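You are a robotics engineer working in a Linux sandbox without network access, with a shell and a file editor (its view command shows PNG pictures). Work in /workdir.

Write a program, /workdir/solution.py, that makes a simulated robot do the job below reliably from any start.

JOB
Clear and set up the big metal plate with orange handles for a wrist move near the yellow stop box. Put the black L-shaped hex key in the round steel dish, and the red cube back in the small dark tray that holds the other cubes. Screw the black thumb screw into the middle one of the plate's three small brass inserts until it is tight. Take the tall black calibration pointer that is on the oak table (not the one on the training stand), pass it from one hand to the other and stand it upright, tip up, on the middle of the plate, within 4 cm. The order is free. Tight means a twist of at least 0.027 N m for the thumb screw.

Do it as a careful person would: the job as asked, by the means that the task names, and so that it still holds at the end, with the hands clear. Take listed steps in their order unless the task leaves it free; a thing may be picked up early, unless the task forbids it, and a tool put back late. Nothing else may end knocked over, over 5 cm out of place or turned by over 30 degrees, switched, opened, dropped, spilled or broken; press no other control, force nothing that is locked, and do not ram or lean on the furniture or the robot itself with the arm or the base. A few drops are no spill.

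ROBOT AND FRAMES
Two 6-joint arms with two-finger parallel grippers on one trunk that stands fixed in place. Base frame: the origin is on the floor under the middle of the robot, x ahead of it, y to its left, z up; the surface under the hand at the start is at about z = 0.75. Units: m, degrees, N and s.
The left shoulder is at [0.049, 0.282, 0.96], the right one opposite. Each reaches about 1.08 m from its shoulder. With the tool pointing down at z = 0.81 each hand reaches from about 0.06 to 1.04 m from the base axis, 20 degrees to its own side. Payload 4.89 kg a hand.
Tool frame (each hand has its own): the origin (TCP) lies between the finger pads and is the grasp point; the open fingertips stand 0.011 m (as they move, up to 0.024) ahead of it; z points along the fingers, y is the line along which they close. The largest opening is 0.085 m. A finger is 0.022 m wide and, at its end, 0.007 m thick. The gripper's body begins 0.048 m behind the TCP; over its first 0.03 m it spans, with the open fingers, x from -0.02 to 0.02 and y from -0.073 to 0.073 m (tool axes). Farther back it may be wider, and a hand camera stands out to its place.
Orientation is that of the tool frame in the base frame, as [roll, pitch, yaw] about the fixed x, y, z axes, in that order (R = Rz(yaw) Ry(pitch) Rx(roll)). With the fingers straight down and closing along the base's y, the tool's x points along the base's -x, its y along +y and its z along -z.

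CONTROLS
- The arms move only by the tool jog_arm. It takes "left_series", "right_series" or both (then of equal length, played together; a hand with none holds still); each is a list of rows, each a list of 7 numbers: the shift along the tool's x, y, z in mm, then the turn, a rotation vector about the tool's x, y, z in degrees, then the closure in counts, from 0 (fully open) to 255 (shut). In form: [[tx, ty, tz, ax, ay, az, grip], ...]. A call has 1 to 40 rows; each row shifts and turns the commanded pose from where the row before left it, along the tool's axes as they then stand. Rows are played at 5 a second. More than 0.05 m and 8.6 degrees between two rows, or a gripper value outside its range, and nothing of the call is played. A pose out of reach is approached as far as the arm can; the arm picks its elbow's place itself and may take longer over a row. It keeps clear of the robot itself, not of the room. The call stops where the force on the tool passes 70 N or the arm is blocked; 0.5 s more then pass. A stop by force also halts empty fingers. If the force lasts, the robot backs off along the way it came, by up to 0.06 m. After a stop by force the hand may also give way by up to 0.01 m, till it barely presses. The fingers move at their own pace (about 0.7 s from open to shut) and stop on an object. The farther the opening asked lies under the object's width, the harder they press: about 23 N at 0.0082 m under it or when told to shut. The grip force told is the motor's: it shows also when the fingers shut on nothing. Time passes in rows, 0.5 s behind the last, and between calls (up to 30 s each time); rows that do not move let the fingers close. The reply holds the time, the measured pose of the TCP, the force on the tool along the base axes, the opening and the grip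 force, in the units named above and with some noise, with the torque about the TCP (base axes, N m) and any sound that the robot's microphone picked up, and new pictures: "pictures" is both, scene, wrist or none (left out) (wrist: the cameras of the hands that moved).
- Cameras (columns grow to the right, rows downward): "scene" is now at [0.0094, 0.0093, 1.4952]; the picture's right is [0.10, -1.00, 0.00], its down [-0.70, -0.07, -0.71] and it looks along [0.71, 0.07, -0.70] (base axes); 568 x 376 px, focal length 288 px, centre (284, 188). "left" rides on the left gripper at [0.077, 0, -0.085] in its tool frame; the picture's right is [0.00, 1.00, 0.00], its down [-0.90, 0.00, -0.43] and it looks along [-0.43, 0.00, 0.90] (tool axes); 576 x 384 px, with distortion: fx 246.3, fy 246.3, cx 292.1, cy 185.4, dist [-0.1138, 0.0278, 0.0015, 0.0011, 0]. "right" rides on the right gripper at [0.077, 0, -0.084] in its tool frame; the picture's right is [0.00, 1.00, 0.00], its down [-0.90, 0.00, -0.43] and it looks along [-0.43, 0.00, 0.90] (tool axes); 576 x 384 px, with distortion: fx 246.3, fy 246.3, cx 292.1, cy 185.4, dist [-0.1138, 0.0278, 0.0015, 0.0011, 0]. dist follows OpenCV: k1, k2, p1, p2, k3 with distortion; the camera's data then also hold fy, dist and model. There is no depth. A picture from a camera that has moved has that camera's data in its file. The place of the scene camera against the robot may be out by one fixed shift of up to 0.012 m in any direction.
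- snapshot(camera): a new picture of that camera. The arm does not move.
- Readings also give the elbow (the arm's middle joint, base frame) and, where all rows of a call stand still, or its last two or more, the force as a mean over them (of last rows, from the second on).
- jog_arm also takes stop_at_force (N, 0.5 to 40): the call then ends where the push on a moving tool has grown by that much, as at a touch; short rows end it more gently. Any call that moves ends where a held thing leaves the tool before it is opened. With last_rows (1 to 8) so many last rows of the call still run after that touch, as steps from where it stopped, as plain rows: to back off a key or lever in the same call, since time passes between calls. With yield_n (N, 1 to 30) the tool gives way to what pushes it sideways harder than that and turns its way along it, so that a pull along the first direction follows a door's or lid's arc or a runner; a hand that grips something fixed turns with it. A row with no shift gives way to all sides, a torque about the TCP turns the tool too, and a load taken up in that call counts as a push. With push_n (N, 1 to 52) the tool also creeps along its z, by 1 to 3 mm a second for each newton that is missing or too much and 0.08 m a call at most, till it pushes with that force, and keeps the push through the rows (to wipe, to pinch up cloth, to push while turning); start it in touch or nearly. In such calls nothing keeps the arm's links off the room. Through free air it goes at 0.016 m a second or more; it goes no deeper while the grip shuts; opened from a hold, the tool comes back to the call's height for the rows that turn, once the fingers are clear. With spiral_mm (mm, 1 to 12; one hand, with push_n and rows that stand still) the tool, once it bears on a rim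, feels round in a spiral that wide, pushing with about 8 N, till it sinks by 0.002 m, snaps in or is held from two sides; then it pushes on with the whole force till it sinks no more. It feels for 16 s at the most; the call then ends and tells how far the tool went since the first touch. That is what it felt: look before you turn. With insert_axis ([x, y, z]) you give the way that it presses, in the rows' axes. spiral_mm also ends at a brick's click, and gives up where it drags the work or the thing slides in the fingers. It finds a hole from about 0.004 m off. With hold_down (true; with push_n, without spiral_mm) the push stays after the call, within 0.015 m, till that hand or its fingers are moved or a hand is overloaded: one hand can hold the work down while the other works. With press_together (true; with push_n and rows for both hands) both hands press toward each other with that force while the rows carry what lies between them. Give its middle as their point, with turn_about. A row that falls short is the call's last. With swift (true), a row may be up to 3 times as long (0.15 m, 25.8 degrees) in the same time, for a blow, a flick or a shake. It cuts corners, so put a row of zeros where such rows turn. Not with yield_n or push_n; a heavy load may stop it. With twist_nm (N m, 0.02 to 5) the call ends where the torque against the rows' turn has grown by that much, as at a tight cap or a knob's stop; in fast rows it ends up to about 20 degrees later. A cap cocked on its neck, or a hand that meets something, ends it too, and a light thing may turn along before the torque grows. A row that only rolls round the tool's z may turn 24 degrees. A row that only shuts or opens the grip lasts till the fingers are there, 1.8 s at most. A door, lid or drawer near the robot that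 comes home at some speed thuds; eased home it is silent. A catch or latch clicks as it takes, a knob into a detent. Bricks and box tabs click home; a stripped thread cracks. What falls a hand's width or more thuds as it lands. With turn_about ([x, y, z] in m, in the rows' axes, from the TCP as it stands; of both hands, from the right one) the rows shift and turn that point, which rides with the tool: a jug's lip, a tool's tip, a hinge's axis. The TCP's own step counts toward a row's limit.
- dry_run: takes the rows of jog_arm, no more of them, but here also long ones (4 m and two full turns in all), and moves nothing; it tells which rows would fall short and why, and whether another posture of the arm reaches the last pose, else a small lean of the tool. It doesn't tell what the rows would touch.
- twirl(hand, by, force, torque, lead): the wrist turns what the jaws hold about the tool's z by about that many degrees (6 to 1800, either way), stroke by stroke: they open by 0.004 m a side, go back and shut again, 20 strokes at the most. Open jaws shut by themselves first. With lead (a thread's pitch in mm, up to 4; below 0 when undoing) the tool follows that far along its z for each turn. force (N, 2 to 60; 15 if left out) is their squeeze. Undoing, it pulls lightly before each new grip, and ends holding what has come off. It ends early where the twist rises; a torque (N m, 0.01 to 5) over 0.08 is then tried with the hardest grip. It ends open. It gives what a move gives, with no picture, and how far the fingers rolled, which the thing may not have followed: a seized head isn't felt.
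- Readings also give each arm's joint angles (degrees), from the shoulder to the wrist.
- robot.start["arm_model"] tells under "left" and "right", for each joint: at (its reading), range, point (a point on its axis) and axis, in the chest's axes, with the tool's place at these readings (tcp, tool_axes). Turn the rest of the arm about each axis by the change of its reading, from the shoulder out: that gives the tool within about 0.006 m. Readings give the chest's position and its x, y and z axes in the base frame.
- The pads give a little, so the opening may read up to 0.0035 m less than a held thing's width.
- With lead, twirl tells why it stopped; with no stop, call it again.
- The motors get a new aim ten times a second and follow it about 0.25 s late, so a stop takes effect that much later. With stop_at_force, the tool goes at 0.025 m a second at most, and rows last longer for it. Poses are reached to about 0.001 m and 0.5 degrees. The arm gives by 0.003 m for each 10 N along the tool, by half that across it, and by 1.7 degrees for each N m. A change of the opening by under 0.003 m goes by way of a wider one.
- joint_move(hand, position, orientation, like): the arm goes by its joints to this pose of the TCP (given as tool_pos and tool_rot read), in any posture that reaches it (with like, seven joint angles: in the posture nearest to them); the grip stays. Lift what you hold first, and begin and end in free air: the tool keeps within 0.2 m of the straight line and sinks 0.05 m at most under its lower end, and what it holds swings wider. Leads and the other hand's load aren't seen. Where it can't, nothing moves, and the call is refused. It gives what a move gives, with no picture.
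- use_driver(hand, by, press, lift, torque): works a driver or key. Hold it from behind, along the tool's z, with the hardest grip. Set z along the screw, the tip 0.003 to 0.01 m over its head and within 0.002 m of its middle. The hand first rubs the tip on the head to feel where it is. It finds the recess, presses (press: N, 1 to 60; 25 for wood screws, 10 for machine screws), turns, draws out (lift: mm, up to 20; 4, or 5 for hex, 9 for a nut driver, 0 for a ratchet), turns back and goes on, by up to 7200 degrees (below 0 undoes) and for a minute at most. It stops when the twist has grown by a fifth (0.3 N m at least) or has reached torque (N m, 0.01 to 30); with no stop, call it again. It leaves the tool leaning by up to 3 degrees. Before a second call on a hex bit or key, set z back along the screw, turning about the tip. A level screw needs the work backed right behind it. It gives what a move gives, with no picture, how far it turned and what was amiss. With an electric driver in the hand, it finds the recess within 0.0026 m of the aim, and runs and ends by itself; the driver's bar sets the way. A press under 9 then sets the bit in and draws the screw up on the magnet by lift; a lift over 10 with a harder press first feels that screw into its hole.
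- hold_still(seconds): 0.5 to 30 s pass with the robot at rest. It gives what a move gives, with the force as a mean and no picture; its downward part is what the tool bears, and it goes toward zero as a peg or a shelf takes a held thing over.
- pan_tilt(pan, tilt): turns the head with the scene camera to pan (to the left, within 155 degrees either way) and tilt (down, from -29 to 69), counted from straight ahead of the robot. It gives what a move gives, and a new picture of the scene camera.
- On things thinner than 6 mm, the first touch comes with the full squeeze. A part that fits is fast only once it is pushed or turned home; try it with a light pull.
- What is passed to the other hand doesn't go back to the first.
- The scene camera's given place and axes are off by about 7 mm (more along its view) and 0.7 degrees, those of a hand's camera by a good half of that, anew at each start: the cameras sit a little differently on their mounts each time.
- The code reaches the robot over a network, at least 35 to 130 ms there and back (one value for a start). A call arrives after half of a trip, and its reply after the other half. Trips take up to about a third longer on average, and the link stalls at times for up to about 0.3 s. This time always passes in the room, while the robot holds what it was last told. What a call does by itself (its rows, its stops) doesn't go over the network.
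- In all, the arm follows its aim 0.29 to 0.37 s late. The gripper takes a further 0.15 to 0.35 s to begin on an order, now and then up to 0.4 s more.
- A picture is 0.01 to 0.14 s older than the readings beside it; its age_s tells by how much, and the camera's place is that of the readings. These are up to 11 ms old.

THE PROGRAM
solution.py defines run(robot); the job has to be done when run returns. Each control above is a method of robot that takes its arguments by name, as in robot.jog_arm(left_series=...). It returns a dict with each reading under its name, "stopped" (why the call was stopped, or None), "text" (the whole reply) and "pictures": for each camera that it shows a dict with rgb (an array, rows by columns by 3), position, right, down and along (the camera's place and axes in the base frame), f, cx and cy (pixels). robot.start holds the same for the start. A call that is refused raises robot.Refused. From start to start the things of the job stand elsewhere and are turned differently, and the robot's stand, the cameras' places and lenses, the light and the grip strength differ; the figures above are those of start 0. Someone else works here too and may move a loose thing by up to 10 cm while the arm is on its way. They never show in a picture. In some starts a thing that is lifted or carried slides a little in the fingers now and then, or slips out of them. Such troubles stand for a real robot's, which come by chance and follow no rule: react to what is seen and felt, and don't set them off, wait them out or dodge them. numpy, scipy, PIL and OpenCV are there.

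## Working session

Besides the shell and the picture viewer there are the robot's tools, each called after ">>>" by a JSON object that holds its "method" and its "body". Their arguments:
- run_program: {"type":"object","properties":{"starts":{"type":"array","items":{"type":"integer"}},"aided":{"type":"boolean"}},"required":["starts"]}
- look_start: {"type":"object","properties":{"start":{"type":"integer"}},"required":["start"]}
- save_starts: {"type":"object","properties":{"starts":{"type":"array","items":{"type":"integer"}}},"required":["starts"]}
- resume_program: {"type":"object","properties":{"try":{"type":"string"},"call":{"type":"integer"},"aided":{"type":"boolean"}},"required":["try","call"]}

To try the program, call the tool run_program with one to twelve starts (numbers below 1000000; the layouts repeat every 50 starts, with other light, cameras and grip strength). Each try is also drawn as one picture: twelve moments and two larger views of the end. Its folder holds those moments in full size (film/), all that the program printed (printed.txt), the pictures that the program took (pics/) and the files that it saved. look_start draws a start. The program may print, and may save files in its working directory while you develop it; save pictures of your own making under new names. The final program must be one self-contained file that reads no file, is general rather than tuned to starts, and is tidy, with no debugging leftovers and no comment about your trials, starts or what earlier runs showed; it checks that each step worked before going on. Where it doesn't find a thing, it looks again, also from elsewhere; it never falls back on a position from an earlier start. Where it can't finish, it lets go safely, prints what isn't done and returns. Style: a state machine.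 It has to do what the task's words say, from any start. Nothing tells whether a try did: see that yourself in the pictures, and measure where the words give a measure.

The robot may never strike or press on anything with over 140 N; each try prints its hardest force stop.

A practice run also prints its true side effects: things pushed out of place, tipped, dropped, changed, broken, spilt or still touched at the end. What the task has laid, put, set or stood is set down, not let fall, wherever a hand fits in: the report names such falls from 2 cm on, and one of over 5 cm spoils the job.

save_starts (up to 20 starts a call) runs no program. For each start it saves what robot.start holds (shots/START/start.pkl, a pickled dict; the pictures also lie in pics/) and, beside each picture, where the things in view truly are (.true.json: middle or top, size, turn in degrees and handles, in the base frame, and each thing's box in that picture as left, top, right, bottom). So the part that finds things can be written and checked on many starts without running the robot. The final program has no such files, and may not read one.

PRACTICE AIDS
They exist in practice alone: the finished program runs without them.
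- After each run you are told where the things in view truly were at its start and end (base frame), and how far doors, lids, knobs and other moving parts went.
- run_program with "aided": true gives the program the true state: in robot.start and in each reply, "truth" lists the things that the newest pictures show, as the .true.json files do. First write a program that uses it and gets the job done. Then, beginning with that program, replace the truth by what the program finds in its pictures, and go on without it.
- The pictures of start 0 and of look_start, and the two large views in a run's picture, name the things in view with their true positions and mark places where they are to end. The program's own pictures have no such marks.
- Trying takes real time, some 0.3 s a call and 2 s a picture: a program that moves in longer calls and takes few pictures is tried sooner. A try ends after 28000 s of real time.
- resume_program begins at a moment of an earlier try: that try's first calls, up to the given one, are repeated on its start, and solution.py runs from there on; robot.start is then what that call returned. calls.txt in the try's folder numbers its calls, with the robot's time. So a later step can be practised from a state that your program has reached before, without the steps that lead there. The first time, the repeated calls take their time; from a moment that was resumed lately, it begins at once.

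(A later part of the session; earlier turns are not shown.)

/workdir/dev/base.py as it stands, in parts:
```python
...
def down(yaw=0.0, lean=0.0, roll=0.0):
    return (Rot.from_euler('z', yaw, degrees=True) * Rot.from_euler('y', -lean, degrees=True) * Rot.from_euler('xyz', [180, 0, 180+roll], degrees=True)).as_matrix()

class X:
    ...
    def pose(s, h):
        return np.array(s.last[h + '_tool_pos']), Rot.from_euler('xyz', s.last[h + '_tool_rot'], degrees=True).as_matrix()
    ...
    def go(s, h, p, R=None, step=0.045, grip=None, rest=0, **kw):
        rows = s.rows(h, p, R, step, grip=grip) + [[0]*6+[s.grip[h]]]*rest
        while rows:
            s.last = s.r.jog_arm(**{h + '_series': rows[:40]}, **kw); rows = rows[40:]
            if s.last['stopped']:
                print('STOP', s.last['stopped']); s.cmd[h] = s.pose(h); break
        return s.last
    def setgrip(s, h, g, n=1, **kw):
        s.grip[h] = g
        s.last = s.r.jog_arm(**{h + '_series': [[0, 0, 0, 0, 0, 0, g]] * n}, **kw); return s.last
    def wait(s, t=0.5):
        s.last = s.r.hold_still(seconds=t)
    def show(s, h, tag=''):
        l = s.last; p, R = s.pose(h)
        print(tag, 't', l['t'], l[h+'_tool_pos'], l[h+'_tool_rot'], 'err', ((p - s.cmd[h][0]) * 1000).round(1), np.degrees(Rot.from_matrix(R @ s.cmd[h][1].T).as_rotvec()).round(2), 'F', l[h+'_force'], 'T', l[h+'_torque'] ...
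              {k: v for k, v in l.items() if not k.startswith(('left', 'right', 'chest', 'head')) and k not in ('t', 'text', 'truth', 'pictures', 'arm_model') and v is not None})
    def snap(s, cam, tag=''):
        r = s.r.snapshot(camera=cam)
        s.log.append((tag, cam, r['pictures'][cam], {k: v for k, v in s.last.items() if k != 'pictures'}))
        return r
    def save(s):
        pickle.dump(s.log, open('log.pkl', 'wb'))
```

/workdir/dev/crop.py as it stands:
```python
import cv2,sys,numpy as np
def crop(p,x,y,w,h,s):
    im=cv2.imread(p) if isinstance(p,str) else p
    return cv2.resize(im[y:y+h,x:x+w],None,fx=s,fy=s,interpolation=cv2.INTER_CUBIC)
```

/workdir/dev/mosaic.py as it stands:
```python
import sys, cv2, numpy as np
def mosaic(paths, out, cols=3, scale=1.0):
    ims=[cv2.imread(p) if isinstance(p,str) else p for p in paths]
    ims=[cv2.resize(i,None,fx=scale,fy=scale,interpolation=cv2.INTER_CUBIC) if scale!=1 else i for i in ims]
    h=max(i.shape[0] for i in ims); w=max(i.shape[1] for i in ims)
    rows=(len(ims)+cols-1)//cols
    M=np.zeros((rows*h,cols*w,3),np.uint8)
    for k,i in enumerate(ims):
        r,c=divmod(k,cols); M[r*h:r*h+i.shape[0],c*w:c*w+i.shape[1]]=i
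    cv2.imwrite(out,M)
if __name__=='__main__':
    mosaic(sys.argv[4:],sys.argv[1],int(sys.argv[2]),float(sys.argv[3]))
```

```bash
cd /workdir; cut -c1-170 runs/003_start0/printed.txt | grep -v STOP | head -32; ls runs/003_start0/pics | tr '\n' ' '; python3 dev/mosaic.py dev/m.png 3 1 $(ls runs/003_start0/pics/*.png | grep -v 000_ | tail -6)
```

```text
a t 1.9 [0.4501, 0.2479, 0.9304] [180.0, 0.1, 180.0] err [ 0.1 -2.1  0.4] [-0.  -0.1  0. ] F [0.2, -0.8, -0.3] T [-0.03, -0.01, 0.02] w 0.085 0.1 {}
a+ t 3.0 [0.4502, 0.2481, 0.9296] [180.0, 0.0, 180.0] err [ 0.2 -1.9 -0.4] [0. 0. 0.] F [-0.3, 0.3, -0.7] T [-0.01, 0.01, 0.03] w 0.085 0.0 {}
a++ t 4.2 [0.4502, 0.2481, 0.9296] [180.0, 0.0, 180.0] err [ 0.2 -1.9 -0.4] [0. 0. 0.] F [-0.3, 0.1, -0.6] T [0.0, -0.02, 0.04] w 0.085 0.0 {}
b t 6.5 [0.7493, 0.0987, 0.9316] [179.9, -0.2, 180.0] err [-0.7 -1.3  1.6] [ 0.1  0.2 -0. ] F [0.1, 0.5, -0.2] T [0.02, 0.01, -0.01] w 0.085 0.2 {}
c t 9.5 [0.3992, 0.2512, 0.8494] [180.0, 0.0, 180.0] err [-0.8  1.2 -0.6] [0. 0. 0.] F [-0.5, 0.7, -0.2] T [0.0, 0.03, 0.0] w 0.085 0.0 {}
c+ t 10.6 [0.3993, 0.2512, 0.8493] [180.0, 0.0, 180.0] err [-0.7  1.2 -0.7] [0. 0. 0.] F [-0.2, 1.0, 0.3] T [-0.02, -0.01, 0.01] w 0.085 0.0 {}
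grip 0 t 11.6 [0.3993, 0.2512, 0.8493] [180.0, 0.0, 180.0] err [-0.7  1.2 -0.7] [0. 0. 0.] F [-0.4, 0.8, -0.3] T [0.01, -0.01, 0.0] w 0.085 0.2 {}
above t 12.9 [0.4003, 0.2503, 0.7846] [180.0, 0.0, 180.0] err [ 0.3  0.3 -0.4] [0. 0. 0.] F [-0.3, -0.1, -0.3] T [-0.02, -0.01, -0.03] w 0.085 0.1 {}
touch t 16.5 [0.3995, 0.2501, 0.7609] [180.0, 0.0, 180.0] err [0. 0. 0.] [0. 0. 0.] F [0.2, -0.3, 0.3] T [0.03, 0.03, 0.0] w 0.085 0.0 {'stopped': "stopped in row 15 (lef
touch+ t 17.6 [0.3994, 0.2501, 0.7609] [180.0, 0.0, 180.0] err [-0.1  0.   0. ] [0. 0. 0.] F [-1.4, 0.7, -0.2] T [-0.01, 0.0, -0.01] w 0.085 0.2 {}
up t 19.0 [0.4007, 0.2514, 0.8001] [180.0, 0.0, 180.0] err [0.7 1.4 0.1] [0. 0. 0.] F [0.1, -0.7, 0.2] T [-0.04, 0.01, -0.01] w 0.085 0.1 {}
grip 100 t 20.6 [0.4007, 0.2513, 0.8001] [180.0, 0.0, 180.0] err [0.7 1.3 0.1] [0. 0. 0.] F [-0.3, -0.6, -0.3] T [0.02, 0.0, 0.0] w 0.0522 0.1 {}
above t 21.7 [0.4005, 0.2512, 0.7847] [180.0, 0.0, 180.0] err [ 0.5  1.2 -0.3] [0. 0. 0.] F [-0.6, -0.5, 0.2] T [0.01, 0.01, 0.0] w 0.0522 0.0 {}
touch t 24.4 [0.4007, 0.2498, 0.7705] [180.0, 0.0, 180.0] err [0. 0. 0.] [0. 0. 0.] F [-0.4, 0.1, 0.8] T [0.0, 0.0, -0.02] w 0.0522 0.0 {'stopped': "stopped in row 10 (le
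touch+ t 25.5 [0.4007, 0.2499, 0.7705] [180.0, 0.0, 180.0] err [0.  0.1 0. ] [0. 0. 0.] F [-0.3, -0.5, -0.1] T [0.02, 0.04, -0.04] w 0.0522 0.0 {}
up t 26.8 [0.3994, 0.2509, 0.8001] [180.0, 0.0, 180.0] err [-0.6  0.9  0.1] [0. 0. 0.] F [0.0, 0.2, 0.2] T [0.01, -0.03, 0.01] w 0.0522 0.2 {}
grip 160 t 28.4 [0.3995, 0.2509, 0.8001] [180.0, 0.0, 180.0] err [-0.5  0.9  0.1] [0. 0. 0.] F [-1.5, -0.8, 0.2] T [0.01, -0.02, 0.0] w 0.0311 0.0 {}
above t 29.5 [0.4, 0.2506, 0.7847] [180.0, 0.0, 180.0] err [ 0.   0.6 -0.3] [0. 0. 0.] F [-0.2, -0.2, 0.3] T [0.02, 0.02, 0.03] w 0.0311 0.0 {}
touch t 31.8 [0.3999, 0.2504, 0.7733] [180.0, 0.0, 180.0] err [0. 0. 0.] [0. 0. 0.] F [0.4, 0.7, 0.3] T [0.04, 0.03, 0.03] w 0.0311 0.0 {'stopped': "stopped in row 8 (lef
touch+ t 33.0 [0.3999, 0.2504, 0.7733] [180.0, 0.0, 180.0] err [0. 0. 0.] [0. 0. 0.] F [0.5, -0.5, 0.1] T [0.0, 0.0, 0.0] w 0.0311 0.1 {}
up t 34.3 [0.3993, 0.2502, 0.8] [180.0, 0.0, 180.0] err [-0.7  0.2  0. ] [0. 0. 0.] F [0.2, 0.2, -0.1] T [0.0, 0.01, -0.01] w 0.0311 0.1 {}
grip 200 t 35.8 [0.3994, 0.2501, 0.8] [180.0, 0.0, 180.0] err [-0.6  0.1  0. ] [0. 0. 0.] F [-0.5, 0.0, -0.2] T [-0.04, 0.0, 0.0] w 0.0183 0.1 {}
above t 36.9 [0.3994, 0.2505, 0.7844] [180.0, 0.0, 180.0] err [-0.6  0.5 -0.6] [0. 0. 0.] F [0.2, 0.6, -0.4] T [-0.01, 0.0, 0.02] w 0.0183 0.0 {}
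touch t 39.2 [0.4001, 0.2494, 0.7743] [180.0, 0.0, 180.0] err [0. 0. 0.] [0. 0. 0.] F [-0.7, 0.0, 0.6] T [0.01, 0.03, 0.01] w 0.0183 0.0 {'stopped': "stopped in row 8 (le
touch+ t 40.3 [0.4, 0.2494, 0.7743] [180.0, 0.0, 180.0] err [-0.1  0.   0. ] [0. 0. 0.] F [0.3, -0.5, 1.0] T [-0.03, -0.04, 0.01] w 0.0183 0.1 {}
up t 41.7 [0.3991, 0.2504, 0.8003] [180.0, 0.0, 180.0] err [-0.9  0.4  0.3] [0. 0. 0.] F [-0.3, 0.7, 0.2] T [-0.01, 0.04, 0.01] w 0.0183 0.0 {}
grip 255 t 43.0 [0.3992, 0.2504, 0.8003] [180.0, 0.0, 180.0] err [-0.8  0.4  0.3] [0. 0. 0.] F [-0.8, -1.0, 0.5] T [0.02, 0.03, 0.01] w 0.0001 16.5 {}
above t 44.2 [0.3992, 0.2502, 0.7849] [180.0, 0.0, 180.0] err [-0.8  0.2 -0.1] [0. 0. 0.] F [0.7, 0.2, -0.3] T [0.01, 0.03, 0.0] w 0.0001 16.6 {}
touch t 46.4 [0.4001, 0.2511, 0.7738] [180.0, 0.0, 180.0] err [0. 0. 0.] [0. 0. 0.] F [-1.1, 0.1, 1.6] T [0.01, -0.01, 0.01] w 0.0001 17.1 {'stopped': "stopped in row 8 (
touch+ t 47.5 [0.4, 0.2512, 0.7738] [180.0, 0.0, 180.0] err [-0.1  0.1  0. ] [0. 0. 0.] F [0.4, -0.2, 0.5] T [-0.01, 0.01, -0.01] w 0.0001 16.3 {}
up t 48.9 [0.3988, 0.2494, 0.8] [180.0, 0.0, 180.0] err [-1.2 -0.6  0. ] [0. 0. 0.] F [0.5, -0.6, 0.1] T [0.05, 0.01, 0.0] w 0.0001 16.3 {}
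side t 52.9 [0.4509, 0.1205, 1.1007] [179.6, 60.2, 89.6] err [0.9 0.5 0.7] [-0.2  -0.2  -0.05] F [0.3, 0.2, 0.7] T [0.01, -0.03, 0.0] w 0.0001 16.5 {}
000_left.json 000_left.png 000_right.json 000_right.png 000_scene.json 000_scene.png 027_left.json 027_left.png 041_left.json 041_left.png 045_scene.json 045_scene.png 046_right.json 046_right.png 047_left.json 047_left.png 049_scene.json 049_scene.png 050_right.json 050_right.png 
```

View /workdir/dev/m.png

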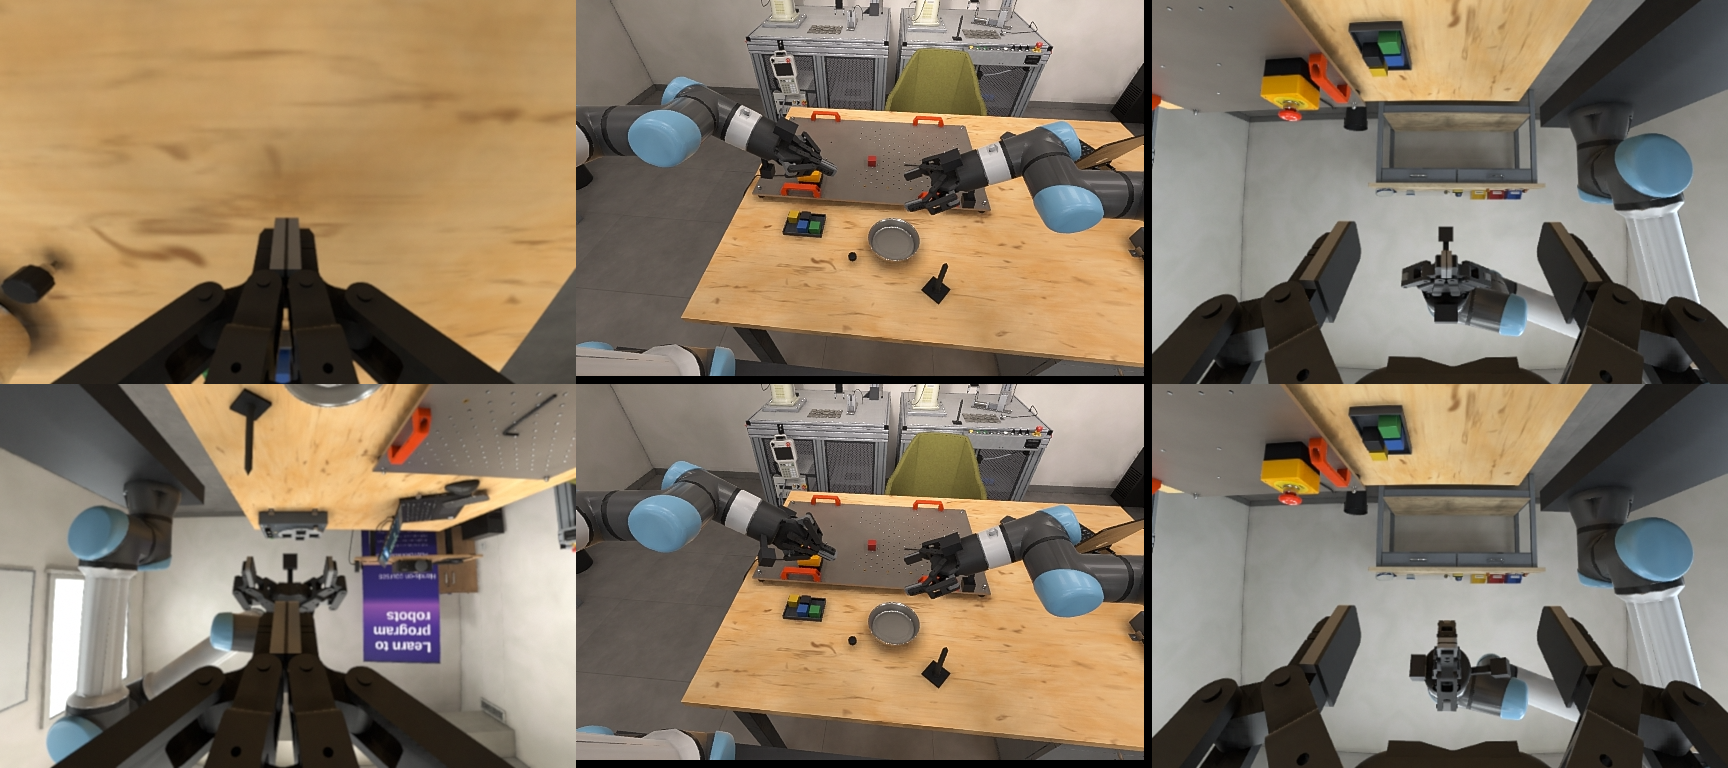

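```bash
cd /workdir/dev; python3 -c "
from crop import *; from mosaic import *
import pickle
from scipy.spatial.transform import Rotation as Rot
d='../runs/003_start0/pics/'
g=lambda im:(255*(im/255.)**0.55).astype('uint8')
log=pickle.load(open('../runs/003_start0/log.pkl','rb'))
def proj(c,P):
    R=np.array([c['right'],c['down'],c['along']]); K=np.array([[c['f'],0,c['cx']],[0,c['f'],c['cy']],[0,0,1]])
    return cv2.projectPoints((np.array(P)-c['position'])@R.T,np.zeros(3),np.zeros(3),K,np.array(c.get('dist',np.zeros(5)),float))[0][:,0]
out=[]
for i,(x,y,w) in [(2,(130,80,140)),(5,(130,80,140)),(3,(225,210,140)),(6,(225,220,140))]:
    tag,cam,c,st=log[i]; im=g(crop(c['rgb'][...,::-1].copy(),x,y,w,w,6))
    p=np.array(st['left_tool_pos']); R=Rot.from_euler('xyz',st['left_tool_rot'],degrees=True).as_matrix()
    pts=[[a,0,b] for a in np.arange(-.08,.101,.02) for b in np.arange(-.24,.021,.02)] if i in(2,5) else [[a,b,-.085] for a in np.arange(-.08,.101,.02) for b in np.arange(-.08,.081,.02)]
    for q,u in zip(pts,proj(c,p+np.array(pts)@R.T)):
        cv2.circle(im,(int((u[0]-x+.5)*6),int((u[1]-y+.5)*6)),2,(0,0,255) if abs(q[0])<1e-6 or (abs(q[2])<1e-6 if i in (2,5) else abs(q[1])<1e-6) else (0,255,0),-1)
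    out.append(im)
mosaic(out,'m.png',2)"
```

```text
(no output)
```

View /workdir/dev/m.png

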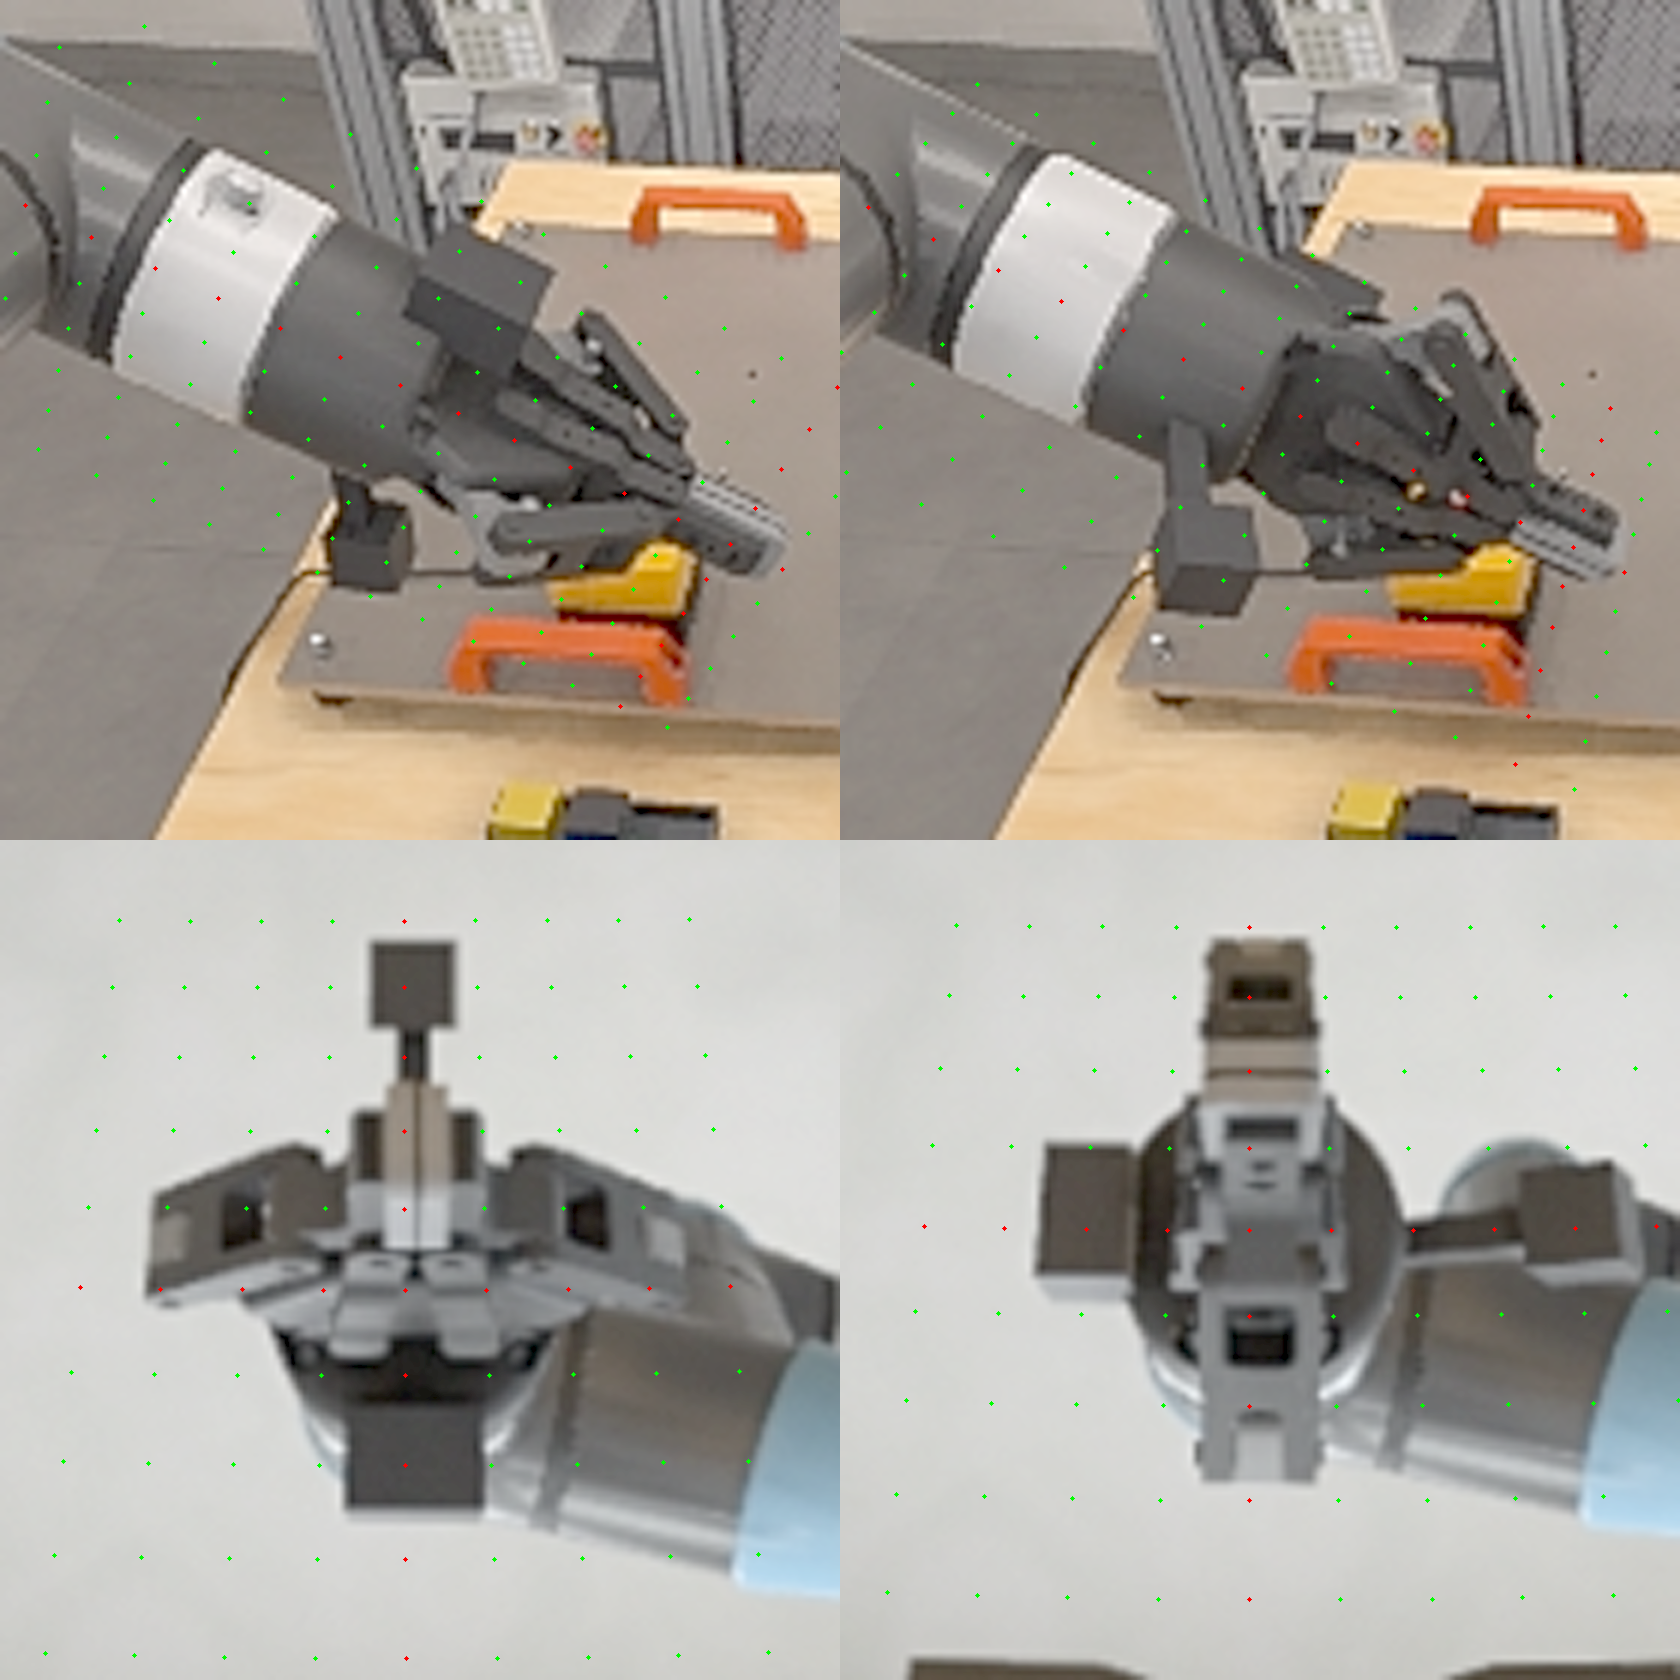

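```bash
cd /workdir; cat >> dev/base.py <<'E'
    def exact(s, h, p, R=None, tol=0.0003, n=4):
        p = np.array(p, float)
        s.go(h, p, R, rest=2)
        for _ in range(n):
            e = p - s.pose(h)[0]
            if np.abs(e).max() < tol: break
            s.go(h, s.cmd[h][0] + e, R, rest=1); s.show(h, 'corr')
    def true(s, name):
        for t in s.last.get('truth', []):
            if t['name'] == name and 'centre' in t: return t
E
sed -i "s/print('STOP', s.last\['stopped'\]); s.cmd/print('STOP', s.last['stopped'][:90]); s.cmd/; s/if not k.startswith(('left', 'right', 'chest', 'head'))/if not k.startswith(('left', 'right', 'chest', 'head', 'stopped in'))/" dev/base.py
cat > dev/e3.py <<'E'
def run(robot):
    x = X(robot); h='left'
    x.setgrip(h, 130)
    x.exact(h, [0.45, 0.07, 0.83], down(0)); x.show(h,'over')
    x.exact(h, [0.45, 0.07, 0.7885], down(0)); x.show(h,'at')
    x.snap(h)
    x.setgrip(h, 255); x.show(h,'shut')
    x.snap(h)
    x.go(h, [0.45, 0.07, 0.90], rest=2); x.show(h,'up'); x.snap(h); print(x.snap(h)['truth'][-1])
    x.go(h, [0.729, -0.023, 0.90])
    x.exact(h, [0.729, -0.023, 0.826]); x.show(h,'over'); r=x.snap(h); print([t for t in r['truth'] if 'screw' in t['name'] or 'insert' in t['name']])
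    x.go(h, x.cmd[h][0]-[0,0,0.02], step=0.001, stop_at_force=3); x.show(h,'touch'); r=x.snap(h); print([t for t in r['truth'] if 'screw' in t['name']])
    x.last = robot.jog_arm(left_series=[[0]*6+[255]]*3, push_n=5, spiral_mm=3); x.show(h,'spiral'); r=x.snap(h); print([t for t in r['truth'] if 'screw' in t['name']])
    for i in range(5):
        x.last = robot.twirl(hand=h, by=1500, lead=0.7, torque=0.05); x.show(h,'twirl')
        if i==0: print(x.last['text'])
        r=x.snap(h); print([t for t in r['truth'] if 'screw' in t['name']])
        if x.last['stopped']: break
    x.cmd[h]=x.pose(h)
    x.go(h, x.cmd[h][0]+[0,0,0.06], grip=130); x.snap(h)
    x.save()
E
cat dev/base.py dev/e3.py > solution.py
```

```text
(no output)
```

>>> {"method": "run_program", "body": {"starts": [0], "aided": true}}

```text
start 0: the program ran to its end; ended at 269 s after 38 calls; force stops 0; side effects: none; picture: runs/004_start0/film.png
truly, at the start (base frame, m): hex key middle [0.87, -0.13, 0.784], turned -90.0 degrees; parts dish top [0.511, -0.045, 0.764], turned -87.0 degrees; red practice cube middle [0.85, 0.04, 0.797], turned -90.0 degrees; cube tray top [0.562, 0.235, 0.752], turned -90.0 degrees; calibration pointer middle [0.381, -0.161, 0.818], turned -130.0 degrees; fixture plate middle [0.907, 0.04, 0.785], turned -90.0 degrees; yellow box stop release knob middle [0.735, 0.247, 0.874], turned to -0.0 degrees (shut 0.0, open 40.0); yellow stop box middle [0.735, 0.254, 0.823], turned -90.0 degrees; black practice cube middle [0.581, 0.235, 0.768], turned -89.0 degrees; yellow practice cube middle [0.581, 0.273, 0.768], turned -91.0 degrees; blue practice cube middle [0.543, 0.235, 0.768], turned -90.0 degrees; green practice cube middle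 [0.543, 0.197, 0.768], turned -88.0 degrees; cube tray middle [0.562, 0.235, 0.758], turned -90.0 degrees; thumb screw middle [0.45, 0.07, 0.764], turned -90.0 degrees; steel parts dish middle [0.511, -0.045, 0.771], turned -87.0 degrees
truly, at the end (base frame, m): hex key middle [0.87, -0.13, 0.784], turned -90.0 degrees; parts dish top [0.511, -0.045, 0.764], turned -87.0 degrees; red practice cube middle [0.85, 0.04, 0.797], turned -90.0 degrees; cube tray top [0.562, 0.235, 0.752], turned -90.0 degrees; calibration pointer middle [0.381, -0.161, 0.818], turned -130.0 degrees; fixture plate middle [0.907, 0.04, 0.785], turned -90.0 degrees; thumb screw middle [0.729, -0.023, 0.79], turned -87.0 degrees; steel parts dish middle [0.511, -0.045, 0.771], turned -87.0 degrees; yellow stop box middle [0.735, 0.254, 0.823], turned -90.0 degrees; green practice cube middle [0.543, 0.197, 0.768], turned -88.0 degrees; black practice cube middle [0.581, 0.235, 0.768], turned -89.0 degrees; cube tray middle [0.562, 0.235, 0.758], turned -90.0 degrees; blue practice cube middle [0.543, 0.235, 0.768], turned -90.0 degrees; yellow practice cube middle [0.581, 0.273, 0.768], turned -91.0 degrees
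truly, parts that move: yellow box stop release knob turns from 0 (shut) to 40 (open) degrees: -0 at the start, -0 to -0 on the way, -0 at the end
went since the first touch': [0.0001, -0.0001, 0.0]}
[{'name': 'thumb screw', 'centre': [0.729, -0.023, 0.796], 'size': [0.024, 0.024, 0.029], 'yaw': -90.0, 'tilt': 0, 'foot_top_z': [0.781, 0.811]}]
twirl t 99.5 [0.7287, -0.0233, 0.8185] [-179.7, 0.5, 9.6] err [-0.7 -0.2 -2.2] [-7.600e-01  9.000e-02 -1.704e+02] F [-1.0, -0.8, -0.6] T [-0.02, 0.0, -0.01] w 0.0357 0.1 {'fingers rolled': 1070.0, 'strokes': 7}
t: 99.5
left_tool_pos: [0.7287, -0.0233, 0.8185]
left_tool_rot: [-179.7, 0.5, 9.6]
left_force: [-1.0, -0.8, -0.6]
left_mean force: [0.14, 0.0, -0.13]
left_torque: [-0.02, 0.0, -0.01]
left_gripper_width: 0.0357
left_finger_force: 0.1
left_joint angles: [23.9, 52.1, 0.0, 61.8, 113.3, 90.0, -146.5]
left_elbow: [0.3611, 0.2747, 1.2209]
right_tool_pos: [0.6243, -0.2724, 1.0964]
right_tool_rot: [-180.0, 0.0, 180.0]
right_force: [0.0, -0.2, 0.5]
right_mean force: [0.22, -0.02, -0.18]
right_torque: [-0.04, 0.01, 0.0]
right_gripper_width: 0.0851
right_finger_force: 0.1
right_joint angles: [1.4, 10.5, 0.0, 85.2, 95.7, 90.0, 1.4]
right_elbow: [0.1376, -0.412, 1.3796]
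chest position: [0.0001, -0.0001, 0.96]
chest axes: [[1.0, 0.0, 0.0], [0.0, 1.0, 0.0], [0.0, 0.0, 1.0]]
head pan, tilt: [5.6, 44.7]
fingers rolled: 1070.0
strokes: 7
[{'name': 'thumb screw', 'centre': [0.729, -0.023, 0.794], 'size': [0.024, 0.024, 0.029], 'yaw': -81.0, 'tilt': 0, 'foot_top_z': [0.779, 0.808]}]
twirl t 161.6 [0.7293, -0.0234, 0.8175] [-179.0, 0.0, 9.3] err [-0.1 -0.3 -3.2] [-1.000e-01  1.190e+00 -1.707e+02] F [-0.1, 0.1, 0.0] T [0.0, -0.01, -0.02] w 0.0357 0.0 {'fingers rolled': 900.0, 'strokes': 6}
[{'name': 'thumb screw', 'centre': [0.729, -0.023, 0.792], 'size': [0.024, 0.024, 0.029], 'yaw': 97.0, 'tilt': 0, 'foot_top_z': [0.778, 0.807]}]
twirl t 222.7 [0.7289, -0.0233, 0.8169] [-179.8, 0.4, 8.9] err [-0.5 -0.2 -3.8] [-6.000e-01 -5.000e-02 -1.711e+02] F [0.6, 0.2, -0.9] T [-0.01, 0.01, 0.04] w 0.0352 0.0 {'fingers rolled': 900.0, 'strokes': 6}
[{'name': 'thumb screw', 'centre': [0.729, -0.023, 0.79], 'size': [0.024, 0.024, 0.029], 'yaw': -85.0, 'tilt': 0, 'foot_top_z': [0.776, 0.805]}]
twirl t 267.2 [0.7289, -0.0234, 0.8164] [179.5, -0.9, 171.0] err [-0.5 -0.3 -4.3] [ 0.77  0.84 -9.01] F [0.0, 0.5, 0.0] T [0.01, -0.03, 0.0] w 0.0354 0.2 {'stopped': 'the twist at the wrist rose to the torque asked for', 'fingers rolled': 367.0, 'strokes': 5}
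[{'name': 'thumb screw', 'centre': [0.729, -0.023, 0.79], 'size': [0.024, 0.024, 0.029], 'yaw': -87.0, 'tilt': 0, 'foot_top_z': [0.775, 0.804]}]
```

```bash
cd /workdir; cut -c1-420 runs/004_start0/printed.txt | head -24; ls runs/004_start0/pics | tr '\n' ' '; cd dev; python3 -c "
from crop import *; from mosaic import *
import glob
f=[p for p in sorted(glob.glob('../runs/004_start0/pics/*.png')) if '000_' not in p]
g=lambda im:(255*(im/255.)**0.6).astype('uint8')
mosaic([g(crop(f[i],200,130,180,180,2.2)) for i in (0,1,2,4,5,7,10,11)],'m.png',4)"
```

```text
corr t 5.6 [0.4499, 0.0705, 0.8303] [180.0, 0.0, 180.0] err [-1.  -1.2  0.2] [0. 0. 0.] F [-0.9, 0.0, 0.1] T [-0.02, 0.04, 0.01] w 0.0422 0.0 {}
corr t 6.8 [0.4498, 0.0705, 0.8302] [180.0, 0.0, 180.0] err [-1.2 -0.7  0.4] [0. 0. 0.] F [0.5, 0.1, 0.3] T [-0.02, -0.01, 0.0] w 0.0422 0.1 {}
corr t 7.9 [0.451, 0.0707, 0.8303] [180.0, 0.0, 180.0] err [-0.2 -0.   0.7] [0. 0. 0.] F [-0.2, -0.2, 0.4] T [-0.01, -0.02, -0.01] w 0.0422 0.1 {}
corr t 9.1 [0.4499, 0.0697, 0.829] [180.0, 0.0, 180.0] err [-0.3 -0.3 -0.3] [0. 0. 0.] F [-0.1, 0.4, -1.2] T [0.01, -0.01, 0.02] w 0.0422 0.0 {}
over t 9.1 [0.4499, 0.0697, 0.829] [180.0, 0.0, 180.0] err [-0.3 -0.3 -0.3] [0. 0. 0.] F [-0.1, 0.4, -1.2] T [0.01, -0.01, 0.02] w 0.0422 0.0 {}
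corr t 11.6 [0.451, 0.0693, 0.7881] [180.0, 0.0, 180.0] err [0.7 0.7 0.2] [0. 0. 0.] F [0.0, 0.0, 0.6] T [0.01, -0.02, -0.02] w 0.0422 0.0 {}
corr t 12.7 [0.4496, 0.0698, 0.788] [180.0, 0.0, 180.0] err [ 0.3  0.5 -0.3] [0. 0. 0.] F [0.0, -0.1, 1.4] T [0.01, 0.03, 0.02] w 0.0422 0.0 {}
corr t 13.9 [0.4495, 0.0698, 0.7879] [180.0, 0.0, 180.0] err [-0.2  0.3 -0.9] [0. 0. 0.] F [0.3, -0.6, 0.1] T [0.03, -0.02, -0.01] w 0.0422 0.1 {}
corr t 15.0 [0.4503, 0.0702, 0.789] [180.0, 0.0, 180.0] err [ 0.1  0.5 -0.4] [0. 0. 0.] F [-0.4, 0.0, -0.2] T [-0.04, 0.0, 0.03] w 0.0422 0.1 {}
at t 15.0 [0.4503, 0.0702, 0.789] [180.0, 0.0, 180.0] err [ 0.1  0.5 -0.4] [0. 0. 0.] F [-0.4, 0.0, -0.2] T [-0.04, 0.0, 0.03] w 0.0422 0.1 {}
shut t 16.7 [0.4502, 0.0702, 0.7889] [180.0, 0.0, 180.0] err [-0.   0.5 -0.5] [0. 0. 0.] F [1.0, 0.3, -0.5] T [-0.03, 0.0, 0.0] w 0.024 22.7 {}
up t 18.6 [0.4495, 0.0706, 0.8996] [180.0, 0.0, 180.0] err [-0.5  0.6 -0.4] [0. 0. 0.] F [0.1, 0.8, 0.5] T [0.02, 0.0, 0.04] w 0.024 22.7 {}
{'name': 'yellow stop box', 'centre': [0.735, 0.254, 0.823], 'size': [0.089, 0.072, 0.081], 'yaw': -90.0, 'tilt': 0, 'foot_top_z': [0.782, 0.863]}
corr t 23.7 [0.7283, -0.0238, 0.8253] [180.0, 0.0, 180.0] err [-1.2 -1.5  0.1] [0. 0. 0.] F [0.3, 0.2, -0.1] T [0.01, 0.01, 0.01] w 0.024 22.7 {}
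corr t 24.9 [0.7301, -0.0226, 0.8258] [180.0, 0.0, 180.0] err [-0.1 -1.1 -0.1] [0. 0. 0.] F [-0.3, -0.3, 0.1] T [0.02, -0.02, -0.06] w 0.024 22.3 {}
corr t 26.0 [0.7291, -0.0228, 0.8267] [180.0, 0.0, 180.0] err [ 0.  -0.9  0.6] [0. 0. 0.] F [-0.1, 0.8, 0.3] T [0.01, -0.01, 0.02] w 0.024 22.8 {}
corr t 27.2 [0.7293, -0.0228, 0.8256] [180.0, 0.0, 180.0] err [ 0.3 -0.7  0.2] [0. 0. 0.] F [0.3, 0.9, -0.3] T [0.01, 0.0, 0.01] w 0.024 23.0 {}
over t 27.2 [0.7293, -0.0228, 0.8256] [180.0, 0.0, 180.0] err [ 0.3 -0.7  0.2] [0. 0. 0.] F [0.3, 0.9, -0.3] T [0.01, 0.0, 0.01] w 0.024 23.0 {}
[{'name': 'middle threaded brass insert', 'centre': [0.729, -0.023, 0.778], 'size': [0.01, 0.006, 0.008], 'yaw': -90.0, 'tilt': 0, 'foot_top_z': [0.774, 0.782]}, {'name': 'thumb screw', 'centre': [0.729, -0.023, 0.801], 'size': [0.024, 0.024, 0.029], 'yaw': -90.0, 'tilt': 1, 'foot_top_z': [0.786, 0.816]}]
STOP stopped in row 7 (left hand): the force on the tool changed by as much as was asked; the c
touch t 29.4 [0.7294, -0.0231, 0.8207] [-179.8, 0.0, 180.0] err [0. 0. 0.] [0. 0. 0.] F [0.4, -0.6, 0.9] T [-0.12, -0.01, -0.02] w 0.024 22.7 {'stopped': "stopped in row 7 (left hand): the force on the tool changed by as much as was asked; the commanded pose now lies on the row's line, as far along as the tool got"}
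[{'name': 'thumb screw', 'centre': [0.729, -0.023, 0.796], 'size': [0.024, 0.024, 0.029], 'yaw': -90.0, 'tilt': 0, 'foot_top_z': [0.781, 0.811]}]
spiral t 33.9 [0.7294, -0.0231, 0.8207] [-179.8, -0.1, 180.0] err [0. 0. 0.] [0.  0.1 0. ] F [-0.4, -1.6, 0.7] T [-0.09, 0.03, 0.0] w 0.024 22.9 {'stopped': 'stopped in row 3 (left hand): it sank and bears again, or is held from two sides; the commanded pose is now the measured one', 'the left tool went since the first touch': [0.0001, -0.0001, 0.0]}
[{'name': 'thumb screw', 'centre': [0.729, -0.023, 0.796], 'size': [0.024, 0.024, 0.029], 'yaw': -90.0, 'tilt': 0, 'foot_top_z': [0.781, 0.811]}]
000_left.json 000_left.png 000_right.json 000_right.png 000_scene.json 000_scene.png 014_left.json 014_left.png 017_left.json 017_left.png 019_left.json 019_left.png 020_left.json 020_left.png 028_left.json 028_left.png 031_left.json 031_left.png 033_left.json 033_left.png 036_left.json 036_left.png 039_left.json 039_left.png 042_left.json 042_left.png 045_left.json 045_left.png 047_left.json 047_left.png 
```

View /workdir/dev/m.png

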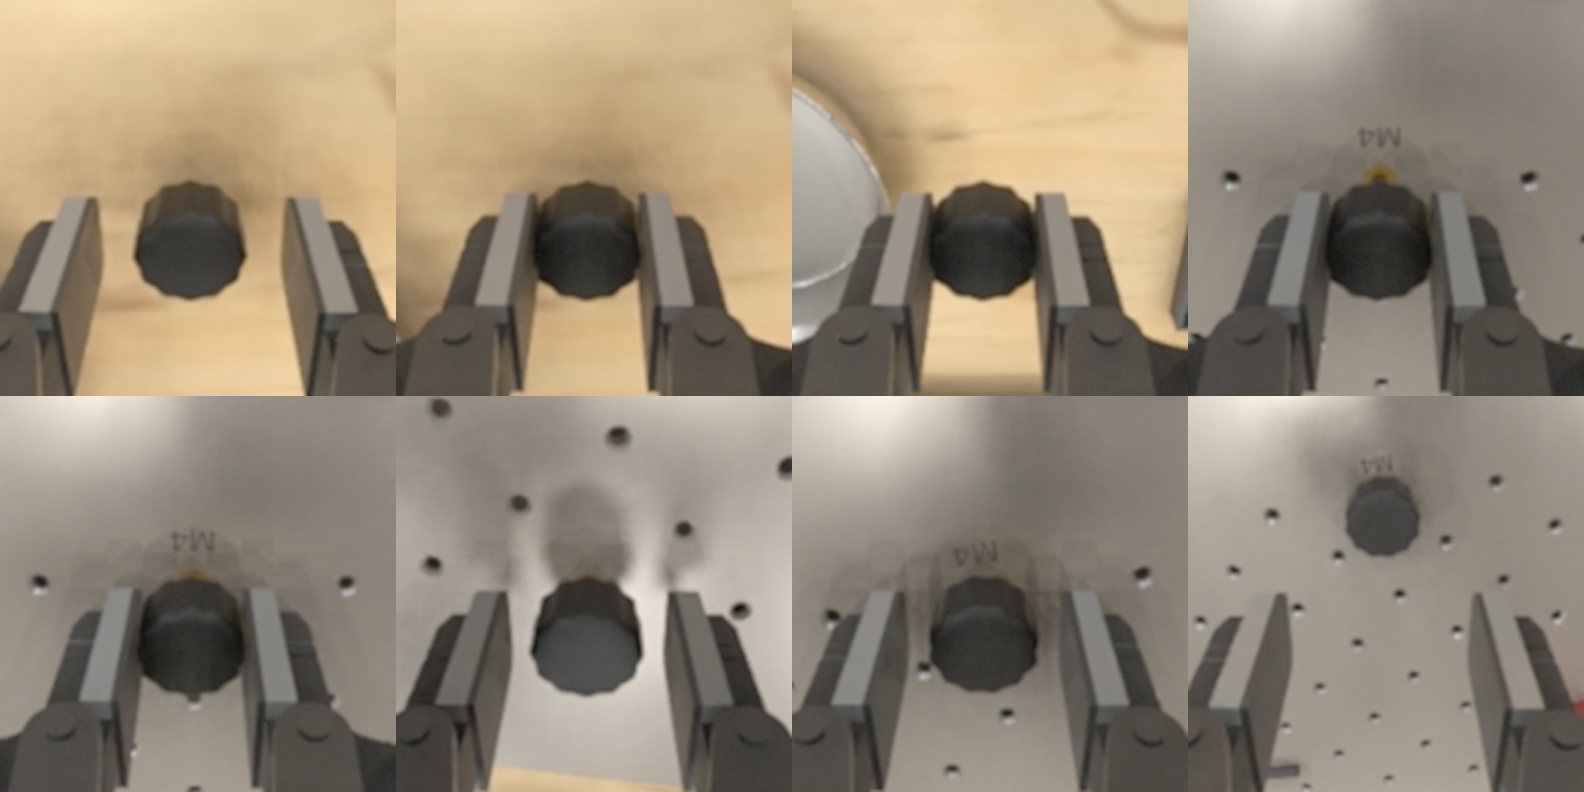

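```bash
cd /workdir; cat > dev/kin.py <<'E'
class Arm:
    def __init__(self, hand, start):
        model = start['arm_model'][hand]
        axes, origin = np.array(start['chest axes']), np.array(start['chest position'])
        points = np.array(model['point']) @ axes + origin
        lift = np.array(model['axis'][1]) @ axes
        def span(a, b):
            d = points[b] - points[a]
            return np.linalg.norm(d - lift * (d @ lift))
        self.side = 1 if hand == 'left' else -1
        self.base = points[0]
        self.upper, self.fore, self.wrist = span(1, 3), span(3, 4), span(4, 6)
        self.offset = abs((points[6] - points[0]) @ lift)
        self.tool = np.linalg.norm(np.array(model['tcp']) - model['point'][6])
    def solve(self, p, R):
        z = R[:, 2]
        centre = p - self.tool * z
        d = centre - self.base
        heading = np.arctan2(d[1], d[0]) + self.side * np.arcsin(min(1, self.offset / np.hypot(d[0], d[1])))
        ahead = np.array([np.cos(heading), np.sin(heading), 0]); across = np.array([-ahead[1], ahead[0], 0])
        a5 = np.cross(z, across); a5 /= np.linalg.norm(a5)
        w = d - self.wrist * a5
        u, v = w @ ahead, w[2]
        c = (u * u + v * v - self.upper ** 2 - self.fore ** 2) / (2 * self.upper * self.fore)
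        if abs(c) > 1: return None
        bend = np.arccos(c)
        lift = np.arctan2(u, v) - np.arctan2(self.fore * np.sin(bend), self.upper + self.fore * c)
        return np.degrees([-self.side * heading, lift, bend, lift + bend + np.arctan2(a5[2], a5 @ ahead), np.arccos(-self.side * z @ across),
            -self.side * np.arctan2(np.cross(-a5, R[:, 0]) @ z, -a5 @ R[:, 0])])
E
cat > dev/e4.py <<'E'
UP=np.array([0,0,1.])
def run(robot):
    x = X(robot); A={h:Arm(h,robot.start) for h in ('left','right')}
    T={}
    def see(cam,tag):
        r=x.snap(cam,tag); x.log[-1][3]['truth']=r['truth']
        for t in r['truth']:
            if 'centre' in t and 'size' in t:
                o=T.get(t['name'])
                if o and (np.linalg.norm(np.array(o['centre'])-t['centre'])>0.004) and t['name'] not in held: print('  MOVED',tag,t['name'],o['centre'],o['yaw'],'->',t['centre'],t['yaw'],t['tilt'])
                T[t['name']]=t
    held=set()
    def C(n): return np.array(T[n]['centre'])
    def ok(h,p,R):
        q=A[h].solve(np.array(p),R); return q is not None and 20<q[2]<155 and abs(q[5])<170
    def rel(h,n,tag):
        see(h,tag); p,R=x.pose(h); t=T[n]; print('  inhand',tag,((C(n)-p)@R*1000).round(1),t['yaw'],t['tilt'],'w',x.last[h+'_gripper_width'], 'snd', x.last.get('sound'))
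    def park(h):
        s=A[h].side; p=x.cmd[h][0]; x.go(h,[p[0]-0.03,p[1],max(p[2],1.02)]); x.go(h,[0.42,0.45*s,1.1],down(0))
    def grasp(h,n,cands,pfun,g0):
        for k in range(3):
            p=pfun(); R=next(R for R in cands() if ok(h,p,R) and ok(h,p-0.1*R[:,2],R))
            x.go(h,p-0.16*R[:,2],R,grip=g0); see(h,n+' far')
            x.go(h,p-0.06*R[:,2],R,rest=1); see(h,n+' near')
            if np.linalg.norm(pfun()-p)<0.003: break
        x.go(h,p,R,step=0.02,rest=1); see(h,n+' at'); x.setgrip(h,255); held.add(n); rel(h,n,'shut')
        x.go(h,p+0.1*UP-0.04*R[:,2],R); rel(h,n,'lifted')
        return R
    x.go('left',[0.42,0.45,1.1],down(0)); x.go('right',[0.42,-0.45,1.1],down(0))
    x.last=robot.pan_tilt(pan=0,tilt=50); see('scene','survey')
    P=C('fixture plate'); PZ=0.782
    # key
    h='right'
    def kp():
        t=T['hex key']; a=np.radians(t['yaw']); return np.array([*t['handles'][0][:2],PZ+0.026])+0.017*np.array([np.cos(a),np.sin(a),0])
    R=grasp(h,'hex key',lambda:[down(T['hex key']['yaw']+180,l) for l in (0,10,20,30,-10,-20)],kp,190)
    d=C('steel parts dish'); x.go(h,[d[0],d[1],0.95],R); rel(h,'hex key','carried')
    d=C('steel parts dish'); o=C('hex key')-x.pose(h)[0]; x.go(h,[d[0]-o[0],d[1]-o[1],0.80],R)
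    x.go(h,x.cmd[h][0]-0.04*UP,step=0.002,stop_at_force=3); x.show(h,'keydown'); x.setgrip(h,200); x.go(h,x.cmd[h][0]+0.17*UP); see(h,'key in dish'); print(T['hex key'])
    park(h)
    # cube
    h='left'; n='red practice cube'
    R=grasp(h,n,lambda:[down((T[n]['yaw']+45)%90-45,l) for l in (0,10,15,20,25,30)],lambda:C(n)+[0,0,0.015+0.011],120)
    d=C('cube tray'); x.go(h,[d[0],d[1],0.95],R); rel(h,n,'carried')
    d=C('cube tray')+[-0.021,0.041,0]; o=C(n)-x.pose(h)[0]; x.go(h,[d[0]-o[0],d[1]-o[1],0.803-o[2]],R,rest=1); rel(h,n,'over slot')
    x.go(h,x.cmd[h][0]-0.045*UP,step=0.002,stop_at_force=3); x.show(h,'cubedown'); x.setgrip(h,152); x.show(h,'opened'); x.go(h,x.cmd[h][0]+0.03*UP,step=0.01); x.go(h,x.cmd[h][0]+0.14*UP); see(h,'cube in tray'); print([(k[:4],T[k]['centre'],T[k]['yaw']) for k in T if 'practice' in k])
    park(h)
    # pointer
    h='right'; n='calibration pointer'
    def pp(): return C(n)*[1,1,0]+[0,0,0.795]
    R=grasp(h,n,lambda:[down(a,55,180) for a in (70,80,60,50,90,100)],pp,120)
    H=np.array([0.50,0.0,0.93]); R1=down(80,55,180); x.go(h,H+[0,0,0.045],R1); rel(h,n,'carried')
    g='left'; R2=down(-100,30); p2=C(n)+[0,0,0.108-0.0685]
    x.go(g,p2-0.12*R2[:,2],R2,grip=150); see(g,'handover far'); x.go(g,p2-0.05*R2[:,2],R2); see(g,'handover near'); x.go(g,p2,R2,step=0.02,rest=1); x.show(g,'at'); x.setgrip(g,255); x.show(g,'shut'); x.show(h,'other'); see('scene','both')
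    x.setgrip(h,120); rel(g,n,'passed'); x.go(h,x.cmd[h][0]-0.12*R1[:,2]); park(h)
    o=C(n)-x.pose(g)[0]
    goal=np.array([P[0],P[1],PZ+0.108])
    R3=next(R for R in [down(a,30) for a in (-40,-30,-20,-50)] if ok(g,goal,R) and ok(g,goal+0.1*UP,R))
    x.go(g,goal+0.1*UP,R3); rel(g,n,'carried2'); x.go(g,goal+0.015*UP); x.go(g,goal-0.02*UP,step=0.002,stop_at_force=3); x.show(g,'ptrdown'); x.setgrip(g,140); x.go(g,x.cmd[g][0]-0.12*R3[:,2]); see(g,'pointer placed'); print(T[n])
    # screw
    h='left'; n='thumb screw'
    x.go(h,[0.6,0.1,1.02],down(0))
    R=grasp(h,n,lambda:[down(0)],lambda:C(n)*[1,1,0]+[0,0,0.7885],130)
    I=P+[-0.178,-0.063,0]; x.go(h,[I[0],I[1],0.90]); rel(h,n,'carried')
    o=C(n)-x.pose(h)[0]; x.go(h,[I[0]-o[0],I[1]-o[1],0.83],rest=2); rel(h,n,'over')
    x.go(h,x.cmd[h][0]-0.02*UP,step=0.001,stop_at_force=3); x.show(h,'touch')
    x.last = robot.jog_arm(left_series=[[0]*6+[255]]*3, push_n=5, spiral_mm=3); x.cmd[h]=x.pose(h); x.show(h,'spiral'); rel(h,n,'in')
    x.setgrip(h,140); x.go(h,x.cmd[h][0]+0.08*UP); x.wait(2); see(h,'screw left'); print(T[n])
    x.save()
E
cat dev/base.py dev/kin.py dev/e4.py > solution.py
```

```text
(no output)
```

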